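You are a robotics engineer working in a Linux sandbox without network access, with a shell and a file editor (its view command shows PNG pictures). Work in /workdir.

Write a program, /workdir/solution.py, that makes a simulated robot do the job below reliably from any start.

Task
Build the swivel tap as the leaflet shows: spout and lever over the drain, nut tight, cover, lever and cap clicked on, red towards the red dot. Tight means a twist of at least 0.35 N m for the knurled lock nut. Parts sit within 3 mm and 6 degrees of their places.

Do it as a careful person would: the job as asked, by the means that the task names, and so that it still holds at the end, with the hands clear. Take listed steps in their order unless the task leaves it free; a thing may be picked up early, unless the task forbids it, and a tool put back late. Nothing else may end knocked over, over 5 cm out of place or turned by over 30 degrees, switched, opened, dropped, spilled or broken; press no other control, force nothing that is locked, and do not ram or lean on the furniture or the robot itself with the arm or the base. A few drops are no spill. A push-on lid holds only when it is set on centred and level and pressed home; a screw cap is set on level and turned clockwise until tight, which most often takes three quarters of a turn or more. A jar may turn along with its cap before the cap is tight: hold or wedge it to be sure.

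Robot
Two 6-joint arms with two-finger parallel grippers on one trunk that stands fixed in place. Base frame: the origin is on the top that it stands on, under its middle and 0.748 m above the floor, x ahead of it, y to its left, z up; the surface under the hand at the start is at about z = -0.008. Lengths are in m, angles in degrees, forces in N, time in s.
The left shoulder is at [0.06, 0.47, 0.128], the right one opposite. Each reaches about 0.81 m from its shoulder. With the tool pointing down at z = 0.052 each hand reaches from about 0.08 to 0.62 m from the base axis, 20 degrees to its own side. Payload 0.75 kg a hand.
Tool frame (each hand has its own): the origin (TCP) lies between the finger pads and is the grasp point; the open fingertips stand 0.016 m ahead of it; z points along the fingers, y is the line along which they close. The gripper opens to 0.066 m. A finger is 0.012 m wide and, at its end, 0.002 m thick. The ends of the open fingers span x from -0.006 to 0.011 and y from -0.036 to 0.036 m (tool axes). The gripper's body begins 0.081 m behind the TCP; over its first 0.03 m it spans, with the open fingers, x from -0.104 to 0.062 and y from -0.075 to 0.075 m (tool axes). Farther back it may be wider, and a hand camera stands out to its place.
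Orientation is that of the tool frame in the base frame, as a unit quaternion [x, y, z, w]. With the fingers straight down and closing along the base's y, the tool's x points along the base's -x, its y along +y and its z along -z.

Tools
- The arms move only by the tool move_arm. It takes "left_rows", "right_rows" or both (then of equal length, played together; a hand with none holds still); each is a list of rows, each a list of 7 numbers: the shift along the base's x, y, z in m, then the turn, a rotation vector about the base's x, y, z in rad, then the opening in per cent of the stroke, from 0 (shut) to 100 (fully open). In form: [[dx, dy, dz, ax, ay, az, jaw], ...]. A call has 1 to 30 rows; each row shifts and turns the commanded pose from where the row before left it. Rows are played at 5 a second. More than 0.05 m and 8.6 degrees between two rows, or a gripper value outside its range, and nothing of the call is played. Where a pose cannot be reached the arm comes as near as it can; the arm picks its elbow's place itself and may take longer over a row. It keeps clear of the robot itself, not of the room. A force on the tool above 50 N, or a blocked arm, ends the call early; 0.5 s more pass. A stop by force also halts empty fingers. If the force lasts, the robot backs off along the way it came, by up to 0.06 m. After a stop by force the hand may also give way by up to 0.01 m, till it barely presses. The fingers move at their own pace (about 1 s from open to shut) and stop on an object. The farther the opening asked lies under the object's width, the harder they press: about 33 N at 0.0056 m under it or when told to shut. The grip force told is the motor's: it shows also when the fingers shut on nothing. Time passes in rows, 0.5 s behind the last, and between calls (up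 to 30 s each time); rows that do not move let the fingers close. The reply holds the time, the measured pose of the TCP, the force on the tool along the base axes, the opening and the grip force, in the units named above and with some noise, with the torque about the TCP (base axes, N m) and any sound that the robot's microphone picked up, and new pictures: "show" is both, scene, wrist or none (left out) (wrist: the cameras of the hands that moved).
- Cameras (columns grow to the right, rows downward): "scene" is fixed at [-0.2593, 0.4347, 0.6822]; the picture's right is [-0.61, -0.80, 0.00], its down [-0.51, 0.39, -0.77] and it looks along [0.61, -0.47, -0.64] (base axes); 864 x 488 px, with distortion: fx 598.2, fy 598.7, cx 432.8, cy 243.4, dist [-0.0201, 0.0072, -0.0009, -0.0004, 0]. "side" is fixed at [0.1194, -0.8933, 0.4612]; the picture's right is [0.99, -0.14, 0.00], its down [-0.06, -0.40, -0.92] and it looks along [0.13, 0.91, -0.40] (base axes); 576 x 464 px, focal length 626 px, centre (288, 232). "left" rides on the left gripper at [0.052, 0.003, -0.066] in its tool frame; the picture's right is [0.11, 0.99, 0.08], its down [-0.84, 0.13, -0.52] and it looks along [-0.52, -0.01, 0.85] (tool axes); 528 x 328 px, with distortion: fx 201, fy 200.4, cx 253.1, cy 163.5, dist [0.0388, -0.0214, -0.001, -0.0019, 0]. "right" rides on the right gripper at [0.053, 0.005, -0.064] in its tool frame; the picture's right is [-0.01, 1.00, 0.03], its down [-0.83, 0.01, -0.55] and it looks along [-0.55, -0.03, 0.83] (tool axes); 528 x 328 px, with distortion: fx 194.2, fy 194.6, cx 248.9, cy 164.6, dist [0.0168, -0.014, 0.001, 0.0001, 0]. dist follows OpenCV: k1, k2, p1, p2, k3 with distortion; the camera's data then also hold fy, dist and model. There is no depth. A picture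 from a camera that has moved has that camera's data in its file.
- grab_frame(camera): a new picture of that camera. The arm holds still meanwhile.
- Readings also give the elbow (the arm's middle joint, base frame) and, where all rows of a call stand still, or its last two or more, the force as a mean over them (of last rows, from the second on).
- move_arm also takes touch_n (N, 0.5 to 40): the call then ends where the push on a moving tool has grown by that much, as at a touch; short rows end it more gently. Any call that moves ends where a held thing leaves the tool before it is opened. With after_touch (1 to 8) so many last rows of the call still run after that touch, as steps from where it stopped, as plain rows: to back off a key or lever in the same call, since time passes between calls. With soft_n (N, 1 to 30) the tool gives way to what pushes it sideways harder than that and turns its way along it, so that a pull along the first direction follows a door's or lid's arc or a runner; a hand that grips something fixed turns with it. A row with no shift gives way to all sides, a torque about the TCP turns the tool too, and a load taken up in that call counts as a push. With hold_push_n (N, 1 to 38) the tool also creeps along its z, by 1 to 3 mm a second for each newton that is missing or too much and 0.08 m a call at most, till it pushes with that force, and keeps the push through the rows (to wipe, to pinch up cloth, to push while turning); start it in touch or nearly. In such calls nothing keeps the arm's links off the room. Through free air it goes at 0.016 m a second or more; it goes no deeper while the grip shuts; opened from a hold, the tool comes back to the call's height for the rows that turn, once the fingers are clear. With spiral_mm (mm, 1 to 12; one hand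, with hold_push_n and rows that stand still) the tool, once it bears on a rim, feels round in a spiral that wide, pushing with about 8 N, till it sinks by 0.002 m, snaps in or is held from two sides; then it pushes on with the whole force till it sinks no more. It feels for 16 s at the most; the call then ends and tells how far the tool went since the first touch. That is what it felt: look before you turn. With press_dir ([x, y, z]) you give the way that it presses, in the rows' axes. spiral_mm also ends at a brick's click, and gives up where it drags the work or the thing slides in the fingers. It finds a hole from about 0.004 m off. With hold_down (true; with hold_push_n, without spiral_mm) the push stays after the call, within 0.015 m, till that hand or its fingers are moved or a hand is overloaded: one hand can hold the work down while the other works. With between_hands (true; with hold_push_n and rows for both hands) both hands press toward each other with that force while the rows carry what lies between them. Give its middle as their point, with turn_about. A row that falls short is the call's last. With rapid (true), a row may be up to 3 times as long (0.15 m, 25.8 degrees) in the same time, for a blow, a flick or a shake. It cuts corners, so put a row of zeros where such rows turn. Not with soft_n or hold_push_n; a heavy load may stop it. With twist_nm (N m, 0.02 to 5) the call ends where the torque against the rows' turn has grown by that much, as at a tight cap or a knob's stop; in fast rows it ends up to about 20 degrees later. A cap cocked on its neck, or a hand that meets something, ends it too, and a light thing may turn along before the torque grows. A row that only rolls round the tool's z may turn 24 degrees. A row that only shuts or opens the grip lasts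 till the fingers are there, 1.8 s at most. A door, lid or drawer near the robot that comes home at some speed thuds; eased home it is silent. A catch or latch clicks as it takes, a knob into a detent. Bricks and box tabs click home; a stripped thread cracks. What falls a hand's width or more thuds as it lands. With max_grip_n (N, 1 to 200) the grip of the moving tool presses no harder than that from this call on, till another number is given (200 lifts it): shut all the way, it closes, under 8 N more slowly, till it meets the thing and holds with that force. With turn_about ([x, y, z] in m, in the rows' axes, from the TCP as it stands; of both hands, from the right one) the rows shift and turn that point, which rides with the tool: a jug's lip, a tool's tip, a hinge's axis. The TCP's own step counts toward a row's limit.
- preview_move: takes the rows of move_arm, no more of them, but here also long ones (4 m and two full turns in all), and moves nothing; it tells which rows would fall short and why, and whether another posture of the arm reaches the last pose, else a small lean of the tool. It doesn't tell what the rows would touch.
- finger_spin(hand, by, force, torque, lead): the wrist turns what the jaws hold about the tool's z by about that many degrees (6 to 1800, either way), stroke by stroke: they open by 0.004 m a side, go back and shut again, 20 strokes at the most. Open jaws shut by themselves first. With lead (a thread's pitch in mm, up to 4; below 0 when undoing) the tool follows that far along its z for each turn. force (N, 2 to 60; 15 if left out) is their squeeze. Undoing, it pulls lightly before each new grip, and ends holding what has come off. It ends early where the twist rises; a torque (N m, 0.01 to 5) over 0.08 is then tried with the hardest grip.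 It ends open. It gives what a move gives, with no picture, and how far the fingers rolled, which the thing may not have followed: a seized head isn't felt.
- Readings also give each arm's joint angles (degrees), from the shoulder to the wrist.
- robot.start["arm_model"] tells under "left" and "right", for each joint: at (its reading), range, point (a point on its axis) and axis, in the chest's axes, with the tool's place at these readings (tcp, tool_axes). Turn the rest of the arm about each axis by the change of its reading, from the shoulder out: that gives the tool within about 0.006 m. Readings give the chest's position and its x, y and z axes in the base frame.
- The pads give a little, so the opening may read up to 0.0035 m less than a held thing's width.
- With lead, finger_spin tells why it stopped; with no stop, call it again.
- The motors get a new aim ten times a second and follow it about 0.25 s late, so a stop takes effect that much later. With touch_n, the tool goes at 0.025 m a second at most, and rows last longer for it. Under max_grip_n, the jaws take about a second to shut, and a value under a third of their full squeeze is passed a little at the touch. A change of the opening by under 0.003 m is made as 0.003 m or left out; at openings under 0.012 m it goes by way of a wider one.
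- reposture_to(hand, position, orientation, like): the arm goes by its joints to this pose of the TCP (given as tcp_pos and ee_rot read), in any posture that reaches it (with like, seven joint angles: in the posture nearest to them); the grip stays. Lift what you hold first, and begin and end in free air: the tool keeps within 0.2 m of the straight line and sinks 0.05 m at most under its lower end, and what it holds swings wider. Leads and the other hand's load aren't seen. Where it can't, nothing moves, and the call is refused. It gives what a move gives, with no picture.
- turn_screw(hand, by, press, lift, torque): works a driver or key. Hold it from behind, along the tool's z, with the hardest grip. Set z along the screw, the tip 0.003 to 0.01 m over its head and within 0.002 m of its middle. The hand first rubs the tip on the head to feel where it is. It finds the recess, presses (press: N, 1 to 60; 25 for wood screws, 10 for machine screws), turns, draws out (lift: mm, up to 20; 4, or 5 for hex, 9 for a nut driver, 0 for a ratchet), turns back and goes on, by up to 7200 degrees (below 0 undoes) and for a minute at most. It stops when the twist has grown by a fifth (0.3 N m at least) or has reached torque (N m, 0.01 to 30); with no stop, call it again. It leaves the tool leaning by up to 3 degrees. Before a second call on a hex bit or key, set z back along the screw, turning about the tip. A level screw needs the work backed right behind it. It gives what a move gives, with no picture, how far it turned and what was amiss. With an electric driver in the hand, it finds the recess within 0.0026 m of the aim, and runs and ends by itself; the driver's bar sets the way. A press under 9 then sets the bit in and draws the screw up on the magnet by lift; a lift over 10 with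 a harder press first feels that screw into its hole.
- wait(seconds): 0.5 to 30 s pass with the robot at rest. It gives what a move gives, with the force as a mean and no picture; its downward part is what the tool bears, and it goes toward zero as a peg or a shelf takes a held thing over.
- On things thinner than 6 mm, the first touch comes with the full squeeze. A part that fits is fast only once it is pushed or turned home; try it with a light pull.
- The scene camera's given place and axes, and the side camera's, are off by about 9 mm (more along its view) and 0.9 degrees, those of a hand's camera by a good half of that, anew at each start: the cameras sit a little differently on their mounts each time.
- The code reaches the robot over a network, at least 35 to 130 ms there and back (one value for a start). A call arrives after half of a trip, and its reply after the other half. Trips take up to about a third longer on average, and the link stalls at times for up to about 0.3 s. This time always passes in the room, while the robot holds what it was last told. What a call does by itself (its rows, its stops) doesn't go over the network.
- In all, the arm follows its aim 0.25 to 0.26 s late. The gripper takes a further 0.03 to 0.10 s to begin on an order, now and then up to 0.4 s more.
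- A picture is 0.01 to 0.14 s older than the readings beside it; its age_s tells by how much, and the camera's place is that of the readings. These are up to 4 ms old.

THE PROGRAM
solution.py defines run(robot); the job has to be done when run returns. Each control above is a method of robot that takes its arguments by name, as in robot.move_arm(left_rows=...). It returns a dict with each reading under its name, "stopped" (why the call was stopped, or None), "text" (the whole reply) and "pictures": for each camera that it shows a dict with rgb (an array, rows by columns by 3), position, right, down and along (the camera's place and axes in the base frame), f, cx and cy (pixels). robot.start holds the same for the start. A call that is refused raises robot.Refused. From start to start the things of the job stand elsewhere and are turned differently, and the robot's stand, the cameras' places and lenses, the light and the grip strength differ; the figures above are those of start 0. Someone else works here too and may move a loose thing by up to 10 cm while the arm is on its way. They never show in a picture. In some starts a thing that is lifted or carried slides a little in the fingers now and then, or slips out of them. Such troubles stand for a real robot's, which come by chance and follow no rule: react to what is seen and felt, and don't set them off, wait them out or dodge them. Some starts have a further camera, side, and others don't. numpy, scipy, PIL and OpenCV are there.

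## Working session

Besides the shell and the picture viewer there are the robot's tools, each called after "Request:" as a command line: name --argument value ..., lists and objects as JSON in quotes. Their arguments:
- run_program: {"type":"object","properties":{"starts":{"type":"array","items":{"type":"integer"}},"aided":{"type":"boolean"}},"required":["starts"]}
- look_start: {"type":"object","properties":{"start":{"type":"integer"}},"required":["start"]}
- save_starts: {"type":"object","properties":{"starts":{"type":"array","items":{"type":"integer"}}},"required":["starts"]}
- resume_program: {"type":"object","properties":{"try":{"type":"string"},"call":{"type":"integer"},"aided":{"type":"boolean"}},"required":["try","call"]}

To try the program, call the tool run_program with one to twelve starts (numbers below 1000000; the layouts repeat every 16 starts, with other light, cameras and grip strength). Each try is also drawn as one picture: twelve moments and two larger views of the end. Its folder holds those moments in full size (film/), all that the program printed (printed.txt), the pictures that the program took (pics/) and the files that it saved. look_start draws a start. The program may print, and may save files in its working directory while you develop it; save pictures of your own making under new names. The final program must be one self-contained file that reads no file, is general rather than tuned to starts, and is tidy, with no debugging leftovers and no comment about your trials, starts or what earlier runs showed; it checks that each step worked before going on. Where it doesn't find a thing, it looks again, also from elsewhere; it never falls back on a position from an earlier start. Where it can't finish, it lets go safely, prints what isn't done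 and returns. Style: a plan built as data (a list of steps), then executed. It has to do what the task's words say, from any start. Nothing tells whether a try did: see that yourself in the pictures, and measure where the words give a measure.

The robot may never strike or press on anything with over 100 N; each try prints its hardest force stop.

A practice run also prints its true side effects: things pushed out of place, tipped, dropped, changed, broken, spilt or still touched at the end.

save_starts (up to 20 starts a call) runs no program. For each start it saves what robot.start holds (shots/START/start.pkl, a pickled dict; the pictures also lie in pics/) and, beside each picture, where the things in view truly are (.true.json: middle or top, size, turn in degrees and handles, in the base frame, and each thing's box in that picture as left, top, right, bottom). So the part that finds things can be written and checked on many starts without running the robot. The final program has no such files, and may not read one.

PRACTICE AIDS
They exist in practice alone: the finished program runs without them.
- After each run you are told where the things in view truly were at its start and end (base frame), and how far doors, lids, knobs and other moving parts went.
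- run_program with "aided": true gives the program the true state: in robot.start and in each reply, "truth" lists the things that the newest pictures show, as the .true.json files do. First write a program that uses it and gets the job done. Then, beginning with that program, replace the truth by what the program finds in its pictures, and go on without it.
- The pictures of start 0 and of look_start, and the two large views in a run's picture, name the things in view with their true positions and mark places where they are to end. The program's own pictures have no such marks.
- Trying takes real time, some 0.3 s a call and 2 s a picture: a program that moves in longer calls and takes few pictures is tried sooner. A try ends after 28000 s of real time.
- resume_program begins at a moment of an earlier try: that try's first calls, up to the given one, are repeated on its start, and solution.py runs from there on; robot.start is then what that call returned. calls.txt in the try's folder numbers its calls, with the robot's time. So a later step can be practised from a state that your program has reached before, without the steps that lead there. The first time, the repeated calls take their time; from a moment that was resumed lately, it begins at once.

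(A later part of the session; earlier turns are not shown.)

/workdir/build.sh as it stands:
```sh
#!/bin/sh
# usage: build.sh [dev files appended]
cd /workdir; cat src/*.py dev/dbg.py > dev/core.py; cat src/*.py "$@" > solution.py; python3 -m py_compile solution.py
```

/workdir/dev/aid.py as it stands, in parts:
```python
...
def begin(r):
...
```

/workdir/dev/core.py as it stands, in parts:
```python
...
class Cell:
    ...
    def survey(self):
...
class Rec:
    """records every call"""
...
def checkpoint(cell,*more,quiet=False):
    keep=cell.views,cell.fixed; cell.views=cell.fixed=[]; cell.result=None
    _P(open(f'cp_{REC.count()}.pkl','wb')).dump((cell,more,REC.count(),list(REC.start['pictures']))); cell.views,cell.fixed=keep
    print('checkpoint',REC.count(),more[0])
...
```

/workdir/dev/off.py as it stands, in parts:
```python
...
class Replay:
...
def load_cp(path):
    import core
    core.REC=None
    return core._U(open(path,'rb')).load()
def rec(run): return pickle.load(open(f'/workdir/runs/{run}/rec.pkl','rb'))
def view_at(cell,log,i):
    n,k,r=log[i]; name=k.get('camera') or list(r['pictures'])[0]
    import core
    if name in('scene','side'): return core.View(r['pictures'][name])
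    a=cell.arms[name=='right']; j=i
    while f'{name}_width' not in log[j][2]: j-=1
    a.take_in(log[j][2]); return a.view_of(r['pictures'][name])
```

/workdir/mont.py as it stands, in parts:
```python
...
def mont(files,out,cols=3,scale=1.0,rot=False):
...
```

```bash
cd /workdir && cat src/70_grasps.py src/80_handling.py src/90_plan.py
```

```text
# ---------------------------------------------------------------- choosing grasps

YAWS = np.arange(24) * 15 * DEG
PITCHES = np.arange(-4, 5) * 10 * DEG
PAD = np.array([3.0, 0.0, 16.0]) * MM  # the middle of the fingertips in the tool frame
RELAY_COST = 6.0


def hold_on(part, yaw, pitch):
    """The tool's pose in the frame of a part that it holds."""
    axes = about_z(yaw) @ about_y(pitch) @ DOWN
    height = part.shape.grip.tips * part.unit + 5 * MM * abs(np.sin(pitch))
    return frame(UP * height - axes @ PAD, axes)


def opening_for(part):
    return min(part.shape.grip.width * part.unit + 16 * MM, STROKE)


def grasp_costs(cell, arm, part, lift, but=()):
    """For each yaw and pitch, how ill it suits to hold part where it is and lift higher."""
    tools = [part.pose @ hold_on(part, *grasp) for grasp in itertools.product(YAWS, PITCHES)]
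    rooms = np.array([min(arm.room(tool), arm.room(raised(tool, lift))) for tool in tools])
    costs = np.full(len(tools), np.inf)
    within = np.flatnonzero(rooms > 2 * DEG)
    if len(within):
        skin = hand_skin(opening_for(part))
        points = np.array([to_world(tools[index], skin) for index in within])
        gaps = np.minimum(cell.clearance(points, but), cell.clearance(points + UP * lift, but))
        gaps = np.minimum(gaps, points[:, skin[:, 2] < -0.05, 2].min(1) - cell.table.level)
        for solid in part.shape.solids:
            if isinstance(solid, Block) and solid.low[0] < -50:
                gaps = np.minimum(gaps, solid.distance(part.local(points)).min(1) * part.unit)
        crowding = (20 * MM - cell.table.distance(points).min(1)).clip(0) / (15 * MM)
        costs[within] = np.where(gaps > 1 * MM, (8 * MM / gaps.clip(MM)) ** 2, np.inf) + crowding
        costs[within] += 6 * DEG / rooms[within]
    return costs.reshape(len(YAWS), -1) + (PITCHES / np.where(PITCHES > 0, 13 * DEG, 18 * DEG)) ** 2


@dataclass
class Leg:
    """One carry by one arm: the hold at the pick, and the part's pose at the end."""
    cost: float
    arm: Arm
    hold: np.ndarray
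    goal: np.ndarray


def best_leg(arm, part, goal, picking, placing):
    """The cheapest grasp by both tables. A round part may arrive turned in any way."""
    total = picking + (placing if part.shape.keyed else placing.min(0))
    row, column = np.unravel_index(total.argmin(), total.shape)
    if not part.shape.keyed:
        goal = goal @ frame(axes=about_z(YAWS[placing[:, column].argmin()] - YAWS[row]))
    return Leg(total[row, column], arm, hold_on(part, YAWS[row], PITCHES[column]), goal)


def relay_spots(cell, part):
    """A few bare places on the table that suit both arms."""
    spots = cell.table.spots
    gaps = np.minimum(cell.clearance(spots[:, None] + UP * 5 * MM, [part]), 0.09)
    merit = 2 * gaps - np.max([length(spots - arm.shoulder) for arm in cell.arms], 0)
    merit[gaps < 45 * MM] = -np.inf
    for _ in range(6):
        if np.isfinite(merit.max()):
            spot = spots[merit.argmax()]
            merit[length(spots - spot) < 45 * MM] = -np.inf
            yield spot


def next_leg(cell, part, seat, lift):
    """The carry to the seat, or else to a place on the table from which the seat is reached.

    Gives the leg and whether it ends at the seat.
    """
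    rise = part.shape.height * part.unit + 25 * MM
    picking = {arm: grasp_costs(cell, arm, part, rise, [part]) for arm in cell.arms}
    placing = {arm: grasp_costs(cell, arm, part.at(seat), lift, [part, *cell.built[-1:]])
               for arm in cell.arms}
    direct = min((best_leg(arm, part, seat, picking[arm], placing[arm]) for arm in cell.arms),
                 key=lambda leg: leg.cost)
    best, least = direct, direct.cost
    floor = sum(min(costs.min() for costs in end.values()) for end in (picking, placing))
    for spot in relay_spots(cell, part) if least > floor + RELAY_COST + 1 else ():
        there = {arm: grasp_costs(cell, arm, part.at(frame(spot)), rise, [part])
                 for arm in cell.arms}
        for index, yaw in enumerate(YAWS if part.shape.keyed else [0]):
            pose = frame(spot, about_z(yaw))
            skin = part.at(pose).world(part.shape.skin())
            if min(cell.clearance(skin, [part]), cell.table.distance(skin).min()) < 15 * MM:
                continue
            turned = {arm: np.roll(costs, -index, 0) for arm, costs in there.items()}
            onward = min(best_leg(arm, part, seat, turned[arm], placing[arm]).cost
                         for arm in cell.arms)
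            for arm in cell.arms:
                leg = best_leg(arm, part, pose, picking[arm], turned[arm])
                if leg.cost + onward + RELAY_COST < least:
                    best, least = leg, leg.cost + onward + RELAY_COST
    if not np.isfinite(least):
        raise Trouble(f"no arm can bring the {part.shape.name} from where it lies")
    return best, best is direct


# ---------------------------------------------------------------- picking and placing

WIDE = (8, 6, 4, 2.5, 1.5)
STANDING = spread((3, 3, 1), (0.05, 0.05, 4))  # the freedom of a part at rest
HELD = spread((2, 0.5, 1.5), 0.1)  # the freedom of a part that sits firm between the fingers
SLIPPED = spread((4, 0.5, 4), (0.2, 8, 0.2))


def measure(cell, view, part):
    """Refines where a resting part is; its height is known better than the picture tells it."""
    others = [thing for thing in cell.things if thing is not part]
    fit = fit_edges([view], part, STANDING, WIDE, others, frame(part.position))
    trace("measure", part, fit)
    if fit.share < 0.42:
        cell.loose.remove(part)
        cell.last_seen = part.position
        raise Trouble(f"the {part.shape.name} is not where it was seen")
    middle = UP * 0.8 * part.shape.height
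    sight = fit.thing.world(middle) - view.eye
    part.pose = frame(sight * (part.position - fit.thing.position)[2] / sight[2]) @ fit.thing.pose


def check_load(cell, arm, views):
    """Refines how the held part sits, allowing for a slip where the pictures call for one."""
    if arm.width < 0.6 * arm.load.shape.grip.width * arm.load.unit:
        raise Trouble(f"the {arm.load.shape.name} is not between the fingers")
    held, others = arm.held, [*cell.things, arm.fingers]
    pivot = arm.tool @ frame(PAD * [1, 1, 0.8])

    def fitted(pose, freedom):
        thing = fit_edges(views, held.at(pose), freedom, WIDE, others, pivot).thing
        return fit_edges(views, thing, spread(0.3, (0, 0, 5 * held.shape.keyed)), WIDE[2:], others)

    fit = fitted(held.pose, HELD)
    own = fit_edges([view for view in views if view.arm is arm], held, HELD, WIDE, others, pivot)
    trace("  own", held, own)
    if own.share < 0.6 or fit.share < 0.45:
        slips = [pivot @ frame((0, 0, slide), about_y(swing * DEG)) @ inverse(pivot) @ held.pose
                 for slide in (0, 5 * MM) for swing in (0, -10, 10, -22, 22)]
        slipped = max((fitted(pose, SLIPPED) for pose in slips), key=lambda fit: fit.share)
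        trace("  firm", held, fit)
        fit = slipped if slipped.share > fit.share + 0.12 else fit
    trace("load", held, fit, arm)
    if fit.share < 0.35:
        raise Trouble(f"the {arm.load.shape.name} does not sit well between the fingers")
    arm.load.pose = inverse(arm.tool) @ fit.thing.pose


def pick(cell, part, leg):
    arm = leg.arm
    top = part.world(part.shape.skin())[:, 2].max()
    above = top - to_world(part.pose @ leg.hold, PAD)[2] + 6 * MM
    cell.park(cell.other(arm))
    cell.travel(arm, raised(part.pose @ leg.hold, above + 24 * MM))
    measure(cell, arm.look(), part)
    arm.jaw = 100 * opening_for(part) / STROKE
    arm.move(raised(part.pose @ leg.hold, above))
    measure(cell, arm.look(), part)
    goal = part.pose @ leg.hold
    arm.settle(raised(goal, above), spread((1.5, 1.5, 3), 1.5))
    arm.move(raised(goal, 1 * MM), 6 * MM)
    if gap(goal, arm.tool)[2] > 5 * MM:
        raise Trouble(f"the fingers do not get down beside the {part.shape.name}")
    arm.settle(goal, spread((1, 1, 0.7), 1))
    arm.set_jaw(0)
    trace("closed", gap(goal, arm.tool), arm)
    arm.load = part.at(inverse(arm.tool) @ part.pose)
    arm.load.pose[1, 3] += to_local(leg.hold, [0, 0, 0])[1] - arm.load.position[1]
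    cell.loose.remove(part)
    arm.rise(25 * MM)
    check_load(cell, arm, [arm.look()])


def let_go(arm, rise):
    """Opens the fingers and draws them up. Gives the part as it was left."""
    part, arm.load = arm.held, None
    arm.set_jaw(opening_for(part))
    arm.rise(rise)
    arm.jaw = 100.0
    return part


def put_down(cell, arm, goal):
    cell.travel(arm, raised(goal, 25 * MM) @ inverse(arm.load.pose))
    with suppress(Trouble):
        check_load(cell, arm, [arm.look()])
    arm.move(raised(goal, 5 * MM) @ inverse(arm.load.pose), 6 * MM)
    arm.guide([raised(goal, height * MM) for height in (3, 1, 0, -1)], arm.load.pose, -UP)
    arm.ease()
    cell.loose.append(let_go(arm, 50 * MM).at(goal))


# ---------------------------------------------------------------- fitting parts to the tap

HOVER = 12 * MM
PUSH_LIMIT = 37.0
# how much of the tilt is used, and how far outward and sideways of the axis the part is aimed
APPROACHES = [(1, 0, 0), (0, 0, 0), (1, 0, 1), (1, 0, -1), (0, 1, 0), (0, -1, 0)]


@dataclass
class Fitting:
    """Where a part goes, in nominal millimetres over the plate.

    Its mouth, that far over its underside, has to pass a rim of that radius, which is negative
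    where the part goes inside it. With push newtons on it, it is home, unless it has to snap
    over the last millimetres.
    """
    shape: Shape
    seat: float
    rim: float
    radius: float
    mouth: float = 0.0
    push: float = 5.0
    snap: float = 0.0
    tilt: float = 8 * DEG


def sight_tap(cell, view):
    """Corrects where an arm is thought to be by where its camera sees the plate."""
    hands = [thing for arm in cell.arms if arm.load for thing in (arm.held, arm.fingers)]
    fit = fit_edges([view], cell.plate, spread(1.5, 0), WIDE[1:], cell.built + cell.loose + hands)
    trace("tap", view.arm.name, cell.plate, fit)
    if fit.share > 0.55 and fit.matched > 30:
        view.arm.shift = view.arm.shift + cell.plate.position - fit.thing.position
        view.arm.correct(view)
    return view


def watch_from_aside(cell, arm, target):
    """Brings the idle hand's camera to where it sees the work of arm from the side."""
    watcher, busy, posts = cell.other(arm), to_world(arm.tool, arm.skin()), []
    for swing, outward, distance in itertools.product(
            range(-40, 41, 20), (48, 38, 28), (0.18, 0.21, 0.25, 0.30)):
        facing = watcher.bearing(target) @ about_z(swing * DEG)
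        axes = facing @ about_y(-outward * DEG) @ DOWN
        eye = target - facing @ about_y(25 * DEG)[:, 0] * distance
        goal = frame(eye - axes @ watcher.mount[:3, 3], axes)
        points = to_world(goal, watcher.skin())
        if (watcher.room(goal) > 0 and cell.clearance(points) > 30 * MM
                and cell.table.distance(points).min() > 0
                and length(points[:, None] - busy).min() > 45 * MM):
            behind_finger = (facing[:, 0] @ arm.tool[:3, 1]) ** 4
            posts.append((distance + 0.05 * behind_finger + abs(swing) * 3e-4 - outward * 1e-4, goal))
    trace("posts", len(posts), min([p[0] for p in posts], default=0))
    if posts:
        cell.travel(watcher, min(posts, key=lambda post: post[0])[1])


def inspect(cell, arm):
    check_load(cell, arm, [sight_tap(cell, each.look()) for each in cell.arms])


def thread_on(arm, fitting, seat, approach):
    """Puts the held part over its rim: low edge first, drawn against the wall, then levelled."""
    unit, radius = arm.load.unit, abs(fitting.radius) * arm.load.unit
    mouth = arm.load.pose @ frame(UP * fitting.mouth * unit)
    outward, sideways, _ = arm.bearing(seat[:3, 3]).T
    rim = (seat[:3, 3] + UP * (fitting.rim - fitting.seat) * unit
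           + (approach[1] * outward + approach[2] * sideways) * MM)
    tilt = fitting.tilt * approach[0]
    dip = radius * tilt
    toward_wall = outward * np.sign(fitting.radius * tilt)
    drawing = toward_wall * (3.5 if fitting.radius > 0 else 1.5)

    def pose(tilted, away, height):
        place = rim - away * toward_wall * min(2.5 * MM, 0.25 * radius) + UP * height
        return frame(place, turn(-sideways * tilt * tilted) @ seat[:3, :3])

    start, shares = pose(1, 1, dip + 2.5 * MM), np.linspace(0, 1, 8)[1:]
    arm.move(start @ inverse(mouth), 5 * MM)
    arm.settle(start, spread((*[0.4 + 35 * radius] * 2, 1.5), 1), mouth)
    trace("over", gap(frame(rim, seat[:3, :3]), arm.tool @ mouth), arm)
    arm.guide([between(start, pose(1, 1, -1 * MM), share) for share in shares], mouth, -0.5 * UP)
    trace("touch", gap(frame(rim, seat[:3, :3]), arm.tool @ mouth), arm)
    arm.guide([pose(1, 1 - 1.5 * share, -1.5 * MM) for share in shares], mouth,
              np.outer(shares, drawing) - UP)
    trace("slid", gap(frame(rim, seat[:3, :3]), arm.tool @ mouth), arm)
    arm.guide([pose(1 - share, -0.5, -1.5 * MM - dip * share) for share in shares], mouth,
              drawing - 2 * UP)
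    trace("level", gap(frame(rim, seat[:3, :3]), arm.tool @ mouth), arm)
    arm.guide([pose(0, 0, -1.5 * MM - dip - 2 * MM * share) for share in shares[::2]], mouth, -2 * UP)
    trace("in", gap(frame(rim, seat[:3, :3]), arm.tool @ mouth), arm)
    return (arm.tool @ mouth)[2, 3] < rim[2] - 2.2 * MM


def work_down(arm, fitting, seat):
    """Leads the held part down its guide, wiggling and pushing harder where it catches."""
    def height():
        return gap(seat, arm.held.pose)[2] - fitting.snap * MM

    push, stalls, step = 1.5, 0, 5 * MM
    for _ in range(45):
        before = height()
        near = before < 2 * MM
        aim = max(before - step, min(before, 0) - 1 * MM)
        if stalls and (stalls == 1 or not near):
            swings = np.sin(np.arange(1, 17) * np.pi / 4)
            ways = [about_z(stalls + row // 8 * np.pi / 2)[0] for row in range(16)]
            twists = min(3 * stalls, 13) * DEG * np.sin(np.arange(1, 17) * np.pi / 8)
            poses = [raised(seat, before - (1 + row / 8) * MM) @ frame(axes=about_z(twist))
                     for row, twist in enumerate(twists)]
            arm.guide(poses, arm.load.pose, min(1 + 0.3 * push, 4) * swings[:, None] * ways - push * UP)
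        else:
            arm.guide([raised(seat, level) for level in np.linspace(before, aim, 4)[1:]],
                      arm.load.pose, -push * UP)
        trace("down", float(push), stalls, gap(seat, arm.held.pose), arm)
        stalls = stalls + 1 if before - height() < 1.2 * MM else 0
        limit = max(fitting.push, 12) if height() > 3 * MM else (
            PUSH_LIMIT if fitting.snap else fitting.push)
        if arm.snapped or height() < -4 * MM or push >= limit and stalls > (0 if near else 7):
            break
        push = np.clip(push + (3 if stalls else 0.5 * (height() - aim) / MM), 1, limit)
    arm.guide([arm.held.pose] * 4, arm.load.pose, np.outer(np.linspace(push, 2, 5)[1:], -UP))


def draw_off(arm, seat, height):
    """Pulls the held part back up its guide to that height over the seat."""
    for pull in range(0, 29, 4):
        now = gap(seat, arm.held.pose)[2]
        if now > height - 2 * MM:
            arm.lead = arm.lead.clip(-FRICTION, FRICTION)
            return
        levels = np.linspace(now, height, int((height - now) / (4 * MM)) + 4)[1:]
        arm.guide([raised(seat, level) for level in levels], arm.load.pose, pull * UP)
    raise Trouble(f"the {arm.load.shape.name} is stuck short of its seat")


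def press_home(cell, arm, part):
    """Presses on the top of a part with the fingertips, on either side of what sticks out of it."""
    top = part.world(UP * part.shape.height)
    arm.set_jaw(part.shape.grip.width * part.unit - 26 * MM)
    goal = arm.within_reach(frame(top + UP * 30 * MM, about_z(heading(arm.tool) + np.pi) @ DOWN))
    touch = frame(top - UP * 6 * part.unit * (part.shape is LEVER), goal[:3, :3])
    arm.move(raised(touch, 5 * MM) @ frame(-PAD), 6 * MM)
    arm.settle(raised(touch, 5 * MM), spread(1, 1), frame(PAD))
    arm.guide([raised(touch, height * MM) for height in (3, 1, 0, -1)], frame(PAD), -2 * UP)
    for push in np.linspace(8, PUSH_LIMIT + 3, 6):
        arm.guide([raised(touch, to_world(arm.tool, PAD)[2] - touch[2, 3])] * 3, frame(PAD), -push * UP)
        trace("press", float(push), gap(touch, arm.tool @ frame(PAD)), arm)
    arm.ease()
    arm.rise(cell.top + HOVER - to_world(arm.tool, PAD)[2])
    arm.jaw = 100.0


def fetch(cell, shape, seat):
    """Picks the part up in a hold that suits its seat, setting it down on the way if need be."""
    for _ in range(4):
        part = locate(cell, shape)
        leg, direct = next_leg(cell, part, seat, cell.top + HOVER - seat[2, 3])
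        trace("==", part, leg.arm.name, leg.cost, direct, float(np.arcsin(leg.hold[2, 0]) / DEG))
        pick(cell, part, leg)
        if direct:
            return leg.arm, leg.goal
        put_down(cell, leg.arm, leg.goal)
    raise Trouble(f"the {shape.name} does not come to lie well for the tap")


def put_on(cell, fitting):
    seat = cell.on_axis(fitting.seat)
    if fitting.shape is CAP and cell.red_side < 0:
        seat = seat @ frame(axes=about_z(np.pi))
    arm, seat = fetch(cell, fitting.shape, seat)
    hover = raised(seat, cell.top + HOVER - seat[2, 3])
    cell.travel(arm, arm.within_reach(hover @ inverse(arm.load.pose)))
    watch_from_aside(cell, arm, cell.on_axis(fitting.rim)[:3, 3])
    arm.snapped = False
    for approach in APPROACHES:
        inspect(cell, arm)
        trace("checkpoint", cell, fitting.seat, seat)
        entered = thread_on(arm, fitting, seat, approach)
        for _ in range(2 * entered):
            work_down(arm, fitting, seat)
            inspect(cell, arm)
            trace("home?", gap(seat, arm.held.pose), arm.snapped)
            if arm.snapped or gap(seat, arm.held.pose)[2] < (2.2 + fitting.snap) * MM:
                cell.built.append(arm.held.at(seat))
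                let_go(arm, cell.top + HOVER - to_world(arm.tool, PAD)[2])
                if fitting.snap:
                    press_home(cell, arm, cell.built[-1])
                return
        draw_off(arm, seat, (fitting.rim - fitting.mouth - fitting.seat + 8) * cell.plate.unit)
    raise Trouble(f"the {fitting.shape.name} does not go onto its seat")


def swing_spout(cell, fitting):
    """Looks whether the spout is over the drain, and draws it there by closing the fingers on it."""
    spout = next(thing for thing in cell.built if thing.shape is SPOUT)
    seat, choices = cell.on_axis(fitting.seat), []
    for arm, out, yaw, pitch in itertools.product(cell.arms, (80, 95, 110), (0, np.pi), PITCHES):
        goal = seat @ frame(np.array([-out, 0, 8]) * spout.unit) @ hold_on(spout, yaw, pitch)
        room = min(arm.room(goal), arm.room(raised(goal, 35 * MM)), 12 * DEG)
        if cell.clearance(to_world(goal, arm.skin()), [spout]) > 10 * MM:
            choices.append((room - 0.1 * abs(pitch) + 0.02 * DEG * out, arm, goal))
    _, arm, goal = max(choices, key=lambda choice: choice[0])
    cell.park(cell.other(arm))
    cell.travel(arm, arm.within_reach(raised(goal, 35 * MM)))
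    aim = 0.0
    for attempt in range(5):
        view = sight_tap(cell, arm.look())
        others = [thing for thing in cell.things if thing is not spout]
        fit = max((fit_edges([view], spout.at(seat @ frame(axes=about_z(angle * DEG))),
                             spread(0.3, (0, 0, 5)), WIDE, others) for angle in range(-15, 16, 3)),
                  key=lambda fit: fit.matched)
        trace("swing", spout.at(seat), fit, arm)
        spout.pose = fit.thing.pose
        miss = wrap(heading(spout.pose) - heading(seat))
        if abs(miss) < (1.2 + 0.3 * attempt) * DEG:
            return
        aim -= miss * (attempt > 0)
        grip = seat @ frame(axes=about_z(aim)) @ inverse(seat) @ goal
        arm.move(grip, 8 * MM)
        arm.settle(grip, spread((0.8, 0.8, 2), 1))
        arm.set_jaw(0)
        arm.set_jaw(STROKE)
        arm.rise(35 * MM)
    raise Trouble("the spout does not stay over the drain")


# ---------------------------------------------------------------- the lock nut

TIGHT = 0.55  # N m over the running twist; well over what is asked, as the reading is rough
PITCH = 1.5


def over_axis(cell, arm, tips, roll):
    """The upright tool on the tap's axis, its fingertips at that height, its wrist at that roll."""
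    tool = frame(cell.on_axis(tips)[:3, 3] + UP * PAD[2], DOWN)
    tool = arm.within_reach(tool)
    return tool @ frame(axes=about_z(roll - arm.joints_for(tool)[5]))


def tighten(cell, fitting):
    nut, arm = cell.built[-1], cell.nearer_arm(cell.plate.position)
    cell.park(cell.other(arm))
    first = JOINT_LOW[5] + 6 * DEG
    cell.travel(arm, over_axis(cell, arm, fitting.rim + 25, first))
    running, turned, slipped = [], 0.0, 0.0
    for _ in range(6):
        tips = max(fitting.seat + 1.5 - PITCH * turned / (2 * np.pi), fitting.seat - 3)
        grip = over_axis(cell, arm, tips, first)
        arm.follow(arm.sweep(arm.joints, np.r_[arm.joints[:5], first], 30 * MM))
        arm.move(grip, 6 * MM)
        arm.settle(grip, spread(0.9, 0.7))
        arm.set_jaw(0)
        trace("shut", gap(grip, arm.tool), arm)
        if abs(arm.width - 0.96 * nut.shape.grip.width * nut.unit) > 3.5 * MM:
            raise Trouble("the fingers do not close on the lock nut")
        roll = twist = 0.0
        while roll < -2 * first - 30 * DEG and twist < TIGHT and slipped < 90 * DEG:
            stride = (30 if twist < 0.15 else 7) * DEG
            rolls = np.minimum(roll + np.arange(1, 6) * 7.5 * DEG, roll + stride)
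            arm.guide([grip @ frame(axes=about_z(angle)) for angle in rolls], np.eye(4), -3 * UP)
            roll, turned = roll + stride, turned + stride
            running += [arm.torque[2]] * (len(running) < 10)
            twist = arm.torque[2] - min(np.median(running), 0.2)
            slipped += stride * (twist > 0.4)
            trace("turn", round(turned / DEG), float(twist), gap(grip, arm.tool)[:3].round(4), arm)
        arm.ease()
        arm.set_jaw(opening_for(nut))
        if twist >= TIGHT or slipped >= 90 * DEG:
            nut.pose = cell.on_axis(96.2)
            arm.rise(cell.top + HOVER - to_world(arm.tool, PAD)[2])
            arm.jaw = 100.0
            return
    raise Trouble("the lock nut does not get tight")


# ---------------------------------------------------------------- the plan

LOWER_RING = Fitting(RING, seat=36, rim=102.5, radius=20)
SWIVEL = Fitting(SPOUT, seat=44, rim=102.5, radius=20)
UPPER_RING = Fitting(RING, seat=84, rim=102.5, radius=20)
VALVE = Fitting(CARTRIDGE, seat=74, rim=102.5, radius=-15, push=17)
LOCK = Fitting(NUT, seat=100.5, rim=119.6, radius=10.7, mouth=12.2, push=3)
DOME = Fitting(COVER, seat=92, rim=111.3, radius=23, snap=1.5)
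HANDLE = Fitting(LEVER, seat=119.8, rim=134, radius=4.5, snap=1.2)
INDEX = Fitting(CAP, seat=143.2, rim=151, radius=4, snap=2.2, tilt=0)

PLAN = [
    ("slide the first ring onto the body", put_on, LOWER_RING),
    ("slide the spout on, over the drain", put_on, SWIVEL),
    ("slide the second ring on", put_on, UPPER_RING),
    ("set the cartridge in, its lug in the notch", put_on, VALVE),
    ("set the lock nut on its thread", put_on, LOCK),
    ("tighten the lock nut", tighten, LOCK),
    ("swing the spout over the drain", swing_spout, SWIVEL),
    ("put the cover on", put_on, DOME),
    ("put the lever on, over the drain", put_on, HANDLE),
    ("put the cap on, red towards the red dot", put_on, INDEX),
]


def set_aside(cell, arm):
    """Stands the held part on a bare place of the table."""
    part, choices = arm.held, []
    for spot, yaw in itertools.product(cell.table.spots[::7], YAWS[::2]):
        goal = frame(spot, about_z(yaw))
        tool = goal @ inverse(arm.load.pose)
        if min(arm.room(tool), arm.room(raised(tool, 50 * MM))) > 8 * DEG:
            points = to_world(tool, arm.skin())
            room = min(cell.clearance(points), cell.table.distance(points).min() + 30 * MM, 50 * MM)
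            away = length(gap(arm.tool, tool) * [1, 1, 0, 0, 0, 0.02])
            choices.append((8 * room - away, goal))
    if not choices:
        raise Trouble(f"there is no place to set the {part.shape.name} down")
    put_down(cell, arm, max(choices, key=lambda choice: choice[0])[1])


def recover(cell):
    """Empties the hands and lifts them clear."""
    for arm in cell.arms:
        arm.ease()
        if arm.load and arm.width > 5 * MM:
            cell.park(cell.other(arm))
            set_aside(cell, arm)
        arm.load = None
        arm.set_jaw(STROKE)
        arm.rise(max(0.19 - arm.tool[2, 3], 0))
```

```bash
cd /workdir && cat dev/dbg.py dev/aid.py dev/aid2.py dev/off.py mont.py state.sh dev/t16.py
```

```text
import pickle, time, os
np.set_printoptions(precision=4,suppress=True,linewidth=200)
REC=None
class Rec:
    """records every call"""
    def __init__(s,robot):
        global REC; REC=s
        s._r=robot; s.start=robot.start; s.Refused=robot.Refused; s.log=[('start',{},robot.start)]; s.truth=robot.start.get('truth') or []; s.n0=0
    def __getattr__(s,n):
        def f(**k):
            assert len(s.log)<1400,'too many calls'
            r=getattr(s._r,n)(**k); s.log.append((n,k,r))
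            if r.get('truth'): s.truth=r['truth']
            e=' | '.join(l for l in r['text'].split('\n') if not l.startswith(('left_','right_','chest','time_s','taken')) and 'joints allow' not in l and 'mean' not in l)
            if e: print(f'   [{s.count()}]>>',e[:400])
            return r
        return f
    def count(s): return s.n0+len(s.log)-1
    def save(s): pickle.dump(s.log,open('rec.pkl','wb'))
OFFS={'chrome spout':54.2,'tap lever':31.6,'tap cartridge':1.8}
def true_pose(t,unit):
    R=about_z((t['yaw']+90)*DEG); p=np.array(t['centre'])+R[:,0]*OFFS.get(t['name'],0)*unit; p[2]=t['foot_top_z'][0]
    return frame(p,R)
SHAPES={'slide ring':RING,'chrome spout':SPOUT,'tap cartridge':CARTRIDGE,'knurled lock nut':NUT,'dome cover':COVER,'tap lever':LEVER,'index cap':CAP}
def true_things(truth,unit): return [Thing(SHAPES[t['name']],true_pose(t,unit),unit) for t in truth if t['name'] in SHAPES]
def six(g): return '[%.1f %.1f %.1f | %.1f %.1f %.1f]'%tuple(g/spread(1,1))
def truth_of(thing):
    L=[t for t in (REC.truth if REC else []) if SHAPES.get(t['name']) is thing.shape]
    if not L: return ''
    t=min(L,key=lambda t:length(true_pose(t,thing.unit)[:3,3]-thing.position)); P=true_pose(t,thing.unit)
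    return 'true-est %s yaw %.0f tilt %s'%(np.round((P[:3,3]-thing.position)/MM),wrap(heading(P)-heading(thing.pose))/DEG*thing.shape.keyed,t['tilt'])
def trace(*a):
    o=[]
    for i,x in enumerate(a):
        if isinstance(x,Fit): o.append(f'{six(gap(a[i-1].pose,x.thing.pose))} {x.share:.2f}/{x.shown} lean {lean(x.thing.pose)/DEG:.1f} {truth_of(x.thing)}')
        elif isinstance(x,Thing): o.append(x.shape.name)
        elif isinstance(x,Arm): o.append(f'{x.name[0]} w{x.width*1000:.1f} g{x.squeeze:.0f} F{np.round(x.force)}')
        elif isinstance(x,np.ndarray) and x.shape==(6,): o.append(six(x))
        elif isinstance(x,float): o.append('%.3g'%x)
        else: o.append(str(x))
    print(f'[{REC.count() if REC else 0}]',*o)
class _P(pickle.Pickler):
    def persistent_id(s,o):
        if isinstance(o,Rec): return 'REC'
        if isinstance(o,(Shape,type)):
            for k,v in globals().items():
                if v is o and (isinstance(o,Shape) or o.__module__==Shape.__module__): return k
class _U(pickle.Unpickler):
    def persistent_load(s,k): return globals()[k]
def checkpoint(cell,*more,quiet=False):
    keep=cell.views,cell.fixed; cell.views=cell.fixed=[]; cell.result=None
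    _P(open(f'cp_{REC.count()}.pkl','wb')).dump((cell,more,REC.count(),list(REC.start['pictures']))); cell.views,cell.fixed=keep
    print('checkpoint',REC.count(),more[0])
def restore():
    import base64,io,zlib
    cell,more,REC.n0,names=_U(io.BytesIO(zlib.decompress(base64.b64decode(STATE)))).load(); REC.start=dict(REC.start,pictures=dict.fromkeys(names)); return cell,more
STATE=None
SEATS=[(RING,36,102.5),(SPOUT,44,102.5),(RING,84,102.5),(CARTRIDGE,74,102.5),(NUT,96,134),(COVER,92,134),(LEVER,120,134),(CAP,142,148)]
def begin(r):
    if STATE: c,(i,)=restore(); return c,i
    c=Cell(r); c.survey(); u=c.plate.unit; T={}
    for e in r.log:
        for t in e[2].get('truth') or []: T[(t['name'],tuple(np.round(t['centre'][:2],2)))]=t
    c.loose=true_things(T.values(),u); lev=c.plate.position[2]-PLATE_THICKNESS*u
    for t in c.loose: t.pose[2,3]=lev
    c.table=Table(c.views,lev,c.things); print(len(c.loose),c.plate.position,u)
    for t in c.loose:
        f=fit_edges(c.views,t,spread((5,5,0),(0,0,3)),(4,3,2,1.5),[o for o in c.things if o is not t]); trace('init',t,f); t.pose=f.thing.pose
    return c,0
def truly(c,msg=''):
    REC.grab_frame(camera='scene'); u=c.plate.unit
    for t in REC.truth:
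        if t['name'] in SHAPES:
            P=true_pose(t,u)
            if length(P[:2,3]-c.plate.position[:2])<.03 and (msg or P[2,3]>.06 and 'ring' not in t['name']): print('   TRUE',t['name'],(P[:3,3]/MM).round(1),'z',round(c.plate.local(P[:3,3])[2],1),'yaw',round(wrap(heading(P)-heading(c.plate.pose))/DEG),'tilt',t['tilt'])
_measure=measure
def measure(cell,view,part):
    f=fit_edges([view],part,FLAT,(8,6,4,2.5,1.5))
    if f.share<.4:
        REC.grab_frame(camera='scene'); P=min([t for t in true_things(REC.truth,part.unit) if t.shape is part.shape],key=lambda t:length(t.position-part.position)).pose
        P[2,3]=cell.table.level; part.pose=P; print('MOVED'); raise KeyError
    _measure(cell,view,part)
def observe(c,o,p,d=0.19,out=48):
    g=raised(viewpoint(o,p,hand_axes(o,p,0,out*DEG),d),-0.03)
    o.follow(o.sweep(o.joints,o.joints_for(g@frame((0,0,-0.04))),0.03)); o.move(g)
def snap(o,p,name,rad=0.04,size=360):
    v=o.look(); c=v.project(np.array(p)); r=rad*v.focal[0]/((np.array(p)-v.eye)@v.pose[:3,2]); k=size/(2*r)
    M=np.array([[-k,0,size/2+k*c[0]],[0,-k,size/2+k*c[1]]]) if v.pose[2,1]>0 else np.array([[k,0,size/2-k*c[0]],[0,k,size/2-k*c[1]]])
    cv2.imwrite(f'snap_{REC.count():03d}_{name}.png',cv2.warpAffine((255*(v.rgb[:,:,::-1]/255)**.7).astype(np.uint8),M,(size,size),flags=cv2.INTER_CUBIC)); return v
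import traceback
_trace=trace
def trace(*a):
    if a[0]=='checkpoint':
        if I[1]: checkpoint(a[1],I[0],a[3].round(5).tolist(),quiet=True); I[1]=0
    else: _trace(*a)
I=[0,0]
def locate(cell,shape):
    L=[t for t in cell.loose if t.shape is shape]
    if L: return L[0]
    for a in cell.arms: cell.park(a)
    T=[]
    for n in ['scene','left','right']+['side']*('side' in REC.start['pictures']): REC.grab_frame(camera=n); T+=REC.truth
    for t in T:
        if SHAPES.get(t['name']) is shape:
            P=true_pose(t,cell.plate.unit)
            if all(length(P[:3,3]-b.position)>.007 for b in cell.built):
                print('FOUND',t)
                if t['tilt']>5 or P[2,3]>cell.table.level+.006: raise KeyError('tipped')
                P[2,3]=cell.table.level; cell.loose.append(Thing(shape,P,cell.plate.unit)); return cell.loose[-1]
    raise KeyError('not found')
measure=_measure
def run(robot):
    r=Rec(robot); t0=time.time()
    try:
        c,i0=begin(r)
        for i,(name,do,f) in list(enumerate(PLAN))[i0:LAST]:
            checkpoint(c,i); I[:]=i,1
            for k in range(3):
                try: do(c,f); print('DONE',name,r.count(),round(time.time()-t0)); truly(c,1); break
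                except Trouble as e: print('TROUBLE',name,e); recover(c)
            else: break
        for a in c.arms: c.park(a)
    except KeyError as e: print('GAVE UP',e)
    except Exception: print(traceback.format_exc())
    finally: r.save()
    truly(c)
LAST=99
import sys,pickle,glob,json,numpy as np,cv2
sys.path.insert(0,'/workdir'); sys.path.insert(0,'/workdir/dev')
from mont import mont
from scipy.spatial.transform import Rotation as Rot
np.set_printoptions(precision=4,suppress=True,linewidth=200)
def pics(run):
    f=glob.glob(f'/workdir/runs/{run}*/log.pkl')[0]
    return [e[1] for e in pickle.load(open(f,'rb')) if e[0]=='pic']
def bgr(p): return np.ascontiguousarray(p['rgb'][:,:,::-1])
def KD(p): return np.array([[p['f'],0,p['cx']],[0,p.get('fy',p['f']),p['cy']],[0,0,1]]),np.array(p.get('dist',np.zeros(5)),float)
def pose(p): return np.array([p['right'],p['down'],p['along']]).T,np.array(p['position'])
class End(Exception): pass
class Replay:
    class Refused(Exception): pass
    def __init__(s,run): s.log=pickle.load(open(glob.glob(f'/workdir/runs/{run}/rec.pkl')[0],'rb')); s.start=s.log[0][2]; s.i=0
    def __getattr__(s,n):
        def f(**k):
            s.i+=1
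            if s.i>=len(s.log) or s.log[s.i][0]!=n: raise End(f'diverged at {s.i}')
            return s.log[s.i][2]
        return f
def closeups(run):
    from core import View
    pp,unit,o=pickle.load(open(f'/workdir/runs/{run}/close.pkl','rb')); out=[]
    for n,P,d in o:
        v=View.__new__(View); vars(v).update(d); out.append((n,P,v))
    return pp,unit,out
def crop(v,p,rad,things=(),size=300,others=(),gam=0.8):
    c=v.project(np.array(p)); r=rad*v.focal[0]/((np.array(p)-v.eye)@v.pose[:3,2]); k=size/(2*r)
    M=np.array([[k,0,size/2-k*c[0]],[0,k,size/2-k*c[1]]])
    if v.arm is not None: M=np.array([[-k,0,size/2+k*c[0]],[0,-k,size/2+k*c[1]]])
    im=cv2.warpAffine((255*(v.rgb[:,:,::-1]/255)**gam).astype(np.uint8),M,(size,size),flags=cv2.INTER_CUBIC)
    for t,col in zip(things,[(0,255,0),(0,255,255),(255,0,255),(255,255,0)]*5):
        for u in v.outline(t,[o for o in others if o is not t])[1]@M[:,:2].T+M[:,2]: cv2.circle(im,tuple(int(x) for x in u*16),12,col,-1,cv2.LINE_AA,4)
    return im
def load_cp(path):
    import core
    core.REC=None
    return core._U(open(path,'rb')).load()
def rec(run): return pickle.load(open(f'/workdir/runs/{run}/rec.pkl','rb'))
def view_at(cell,log,i):
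    n,k,r=log[i]; name=k.get('camera') or list(r['pictures'])[0]
    import core
    if name in('scene','side'): return core.View(r['pictures'][name])
    a=cell.arms[name=='right']; j=i
    while f'{name}_width' not in log[j][2]: j-=1
    a.take_in(log[j][2]); return a.view_of(r['pictures'][name])
import sys, cv2, numpy as np
def mont(files,out,cols=3,scale=1.0,rot=False):
    ims=[cv2.imread(f) if isinstance(f,str) else f for f in files]
    if rot: ims=[cv2.rotate(i,cv2.ROTATE_180) for i in ims]
    ims=[cv2.resize(i,None,fx=scale,fy=scale,interpolation=cv2.INTER_CUBIC if scale>1 else cv2.INTER_AREA) for i in ims]
    for f,i in zip(files,ims):
        if isinstance(f,str): cv2.putText(i,f.split('/')[-1][:-4],(3,12),0,0.45,(0,255,255),1)
    h=max(i.shape[0] for i in ims); w=max(i.shape[1] for i in ims)
    rows=(len(ims)+cols-1)//cols
    M=np.zeros((rows*h,cols*w,3),np.uint8)
    for k,i in enumerate(ims): M[k//cols*h:k//cols*h+i.shape[0],k%cols*w:k%cols*w+i.shape[1]]=i
    cv2.imwrite(out,M)
if __name__=='__main__':
    mont(sys.argv[4:],'/workdir/pics/m.png',int(sys.argv[1]),float(sys.argv[2]),sys.argv[3]=='r')
#!/bin/sh
# usage: state.sh runs/NNN/cp_X.pkl  -> appends the state to solution.py
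python3 -c "
import base64,zlib,sys
print('STATE=',base64.b64encode(zlib.compress(open(sys.argv[1],'rb').read())))" $1 >> /workdir/solution.py
from off import *
from core import *
import time
SEATS=[(RING,36,102.5),(SPOUT,44,102.5),(RING,84,102.5),(CARTRIDGE,70,102.5),(NUT,92,130),(COVER,92,130),(LEVER,117,130),(CAP,139,145)]
class R: pass
for s in range(16):
    r=R(); r.start=pickle.load(open(f'/workdir/shots/{s}/start.pkl','rb')); c=Cell(r)
    T={}
    for k in (s,s+16):
      for f in glob.glob(f'/workdir/shots/{k}/pics/*.true.json'):
        for t in json.load(open(f))['things']:
            if not any(n==t['name'] and length(np.subtract(p,t['centre'][:2]))<.03 for n,p in T): T[(t['name'],tuple(t['centre'][:2]))]=t
    unit=[1.069,1.040,0.964,1.078,0.930,0.937,1.003,0.968,1.041,0.994,0.930,0.999,0.943,0.980,1.021,1.048][s]*MM
    V=[View(p) for p in r.start['pictures'].values()]
    F=[f for f in (find_plate(v,unit) for v in V) if f]
    if not F: print(s,'no plate'); continue
    P=F[0][0].thing.pose; c.loose=true_things(T.values(),unit); lev=c.loose[0].position[2]
    for t in c.loose: t.pose[2,3]=lev
    c.plate=Thing(PLATE,frame((*P[:2,3],lev+10*unit),about_z(heading(P))),unit)
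    c.table=Table(V,lev,c.things); c.table.room[:]=1; c.table.spots=lattice(np.arange(0.03,.42,.01),np.arange(-.4,.4,.01),[lev]); out=[]; t0=time.time()
    for sh,z,top in SEATS:
        seat=raised(c.plate.pose,z*unit); L=[t for t in c.loose if t.shape is sh]
        if L:
          part=L[0]
          for k in range(3):
            try: leg,direct=next_leg(c,part,seat,(top-z+12)*unit)
            except Trouble as e: out.append(sh.name+' FAIL'); break
            out.append(f"{sh.name[-4:]}:{leg.arm.name[0]}{leg.cost:.0f}/p{round(180-lean(leg.hold)/DEG)}"+('' if direct else f'>{leg.goal[0,3]:.2f},{leg.goal[1,3]:.2f}'))
            if direct: break
            part.pose=leg.goal
          c.loose.remove(part)
        c.built.append(Thing(sh,seat,unit))
    print(s,P[:2,3].round(2),' '.join(out),round(time.time()-t0,1))
```

```bash
cd /workdir && cat > dev/sv.py <<'E'
from off import *
from core import *
import os
RUNS=[f'032_start{i}' for i in range(4)]+[f'033_start{i}' for i in (4,5,6,7,8,9,12,13,15,26,27,30)]
def survey_of(run):
    cps=sorted(glob.glob(f'/workdir/runs/{run}/cp_*.pkl'),key=lambda f:int(f.split('_')[-1][:-4]))
    cell,more,n,names=load_cp(cps[0])
    f=f'/workdir/runs/{run}/survey.pkl'
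    if not os.path.exists(f): pickle.dump(rec(run)[:n+1],open(f,'wb'))
    log=pickle.load(open(f,'rb'))
    V=[view_at(cell,log,i) for i in range(1,n+1) if log[i][0]=='grab_frame']
    cell.fixed=[v for v in V if v.arm is None]; cell.views=[v for v in V if v.arm is not None]
    return cell
E
cat > dev/t29.py <<'E'
from sv import *
for r in RUNS:
    c=survey_of(r); print(r,len(c.fixed),len(c.views),len(c.loose))
c=survey_of('033_start5')
mont([v.rgb[::-1,::-1,::-1].astype(np.uint8).copy() for v in c.views],'/workdir/pics/m.png',5,0.72)
E
./build.sh dev/dbg.py dev/aid.py dev/aid2.py; cd dev && python3 t29.py; df -h /workdir | tail -1
```

```text
032_start0 2 28 8
032_start1 2 28 8
032_start2 2 28 8
032_start3 2 28 8
/dev/vda        252G  3.4G   78G   5% /Traceback (most recent call last):
  File "/workdir/dev/t29.py", line 3, in <module>
    c=survey_of(r); print(r,len(c.fixed),len(c.views),len(c.loose))
  File "/workdir/dev/sv.py", line 7, in survey_of
    cell,more,n,names=load_cp(cps[0])
                              ~~~^^^
IndexError: list index out of range
```

View /workdir/pics/m.png

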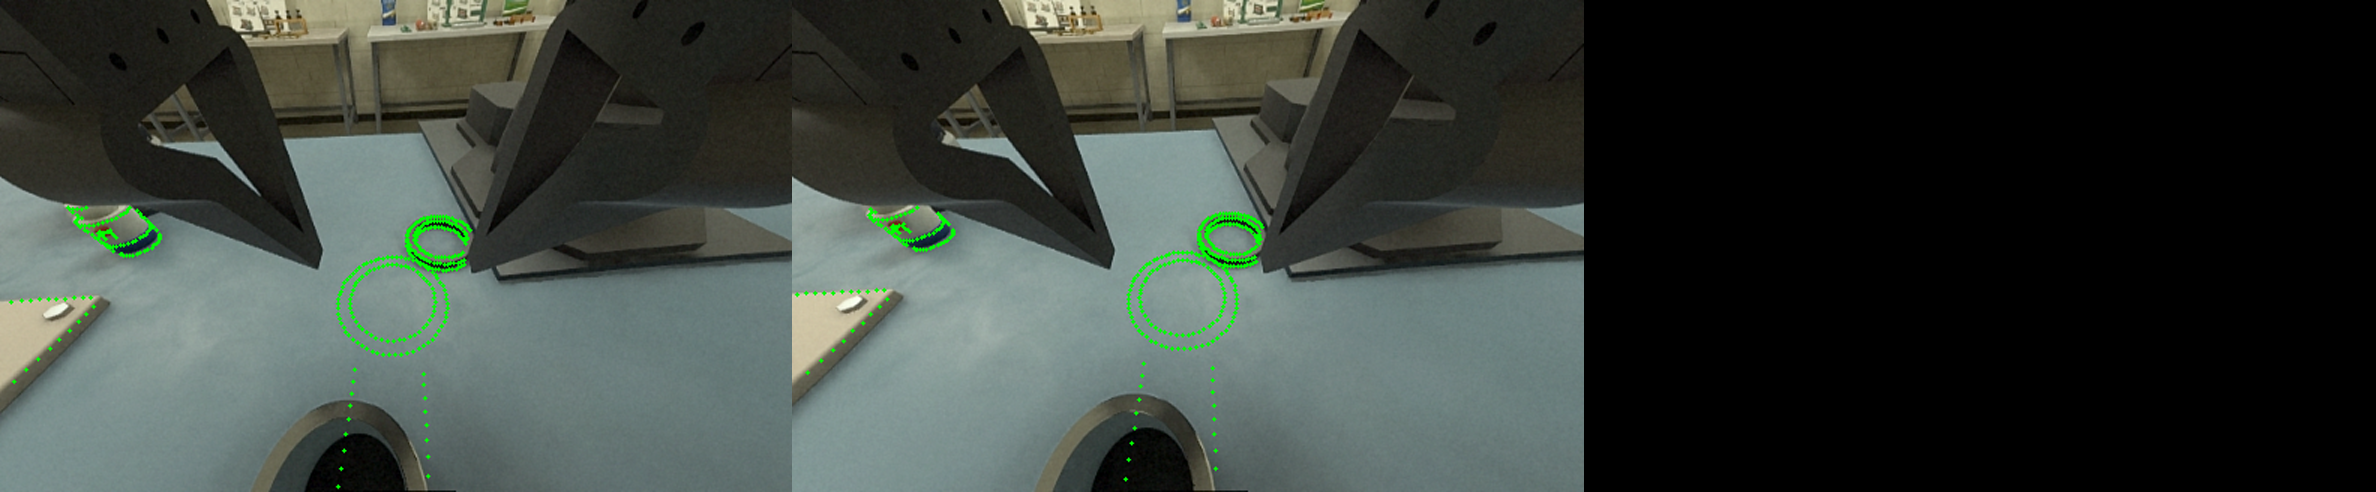

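```bash
cd /workdir && ls runs/033_start4 && cat > dev/t30.py <<'E'
from sv import *
import core,os,time
exec(open('aid.py').read().split('def truly')[0],vars(core))
for run in RUNS[4:]+['009_start11','009_start14','010_start10']:
    t0=time.time()
    try:
        r=core.Rec(Replay(run)); core.trace=lambda *a:None
        c,_=core.begin(r); os.chdir(f'/workdir/runs/{run}'); core.checkpoint(c,0); print(run,time.time()-t0)
    except End as e: print(run,e)
E
cd dev && python3 t30.py
```

```text
calls.txt
film
film.png
pics
printed.txt
rec.pkl
solution.py
8 [0.403  0.0418 0.0053] 0.0009335116997321362
checkpoint 65 0
033_start4 7.215838670730591
8 [ 0.367   0.0217 -0.0003] 0.0009425872992057984
checkpoint 67 0
033_start5 7.641186475753784
8 [0.3769 0.1292 0.0009] 0.0010125527081870091
checkpoint 65 0
033_start6 8.539894580841064
8 [ 0.2977  0.0434 -0.0011] 0.0009780396931553742
checkpoint 67 0
033_start7 8.507070302963257
8 [0.2793 0.0316 0.0057] 0.001048268377754682
checkpoint 68 0
033_start8 8.199923992156982
8 [0.3458 0.0456 0.0017] 0.001000597226773236
checkpoint 65 0
033_start9 8.522791147232056
8 [ 0.3308 -0.0317 -0.0002] 0.0009472423220610506
checkpoint 66 0
033_start12 8.911703109741211
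8 [ 0.3265 -0.091   0.0006] 0.0009854988641917598
checkpoint 66 0
033_start13 8.783535957336426
8 [0.2903 0.0676 0.0014] 0.0010552866279000585
checkpoint 67 0
033_start15 8.628673791885376
8 [0.329  0.0367 0.0007] 0.0009335081282596038
checkpoint 66 0
033_start26 8.934038639068604
8 [0.3113 0.1125 0.0065] 0.0010070491849180697
checkpoint 64 0
033_start27 8.804600715637207
8 [ 0.3125 -0.0461  0.006 ] 0.0010248294191367358
checkpoint 67 0
033_start30 8.745476245880127
8 [0.3115 0.1118 0.0061] 0.0010084842588870752
checkpoint 64 0
009_start11 10.065739393234253
8 [ 0.3133 -0.046   0.0042] 0.001025605424084428
checkpoint 66 0
009_start14 8.722666263580322
8 [0.329  0.0361 0.0004] 0.0009337537574472647
checkpoint 67 0
010_start10 9.005149602890015
```

```bash
cd /workdir/dev && sed -i 's/^for r in RUNS:/for r in RUNS[4:]:/' t29.py && python3 t29.py
```

```text
033_start4 2 28 8
033_start5 2 28 8
033_start6 2 28 8
033_start7 2 28 8
033_start8 2 28 8
033_start9 2 28 8
033_start12 2 28 8
033_start13 2 28 8
033_start15 2 28 8
033_start26 2 28 8
033_start27 2 28 8
033_start30 2 28 8
```

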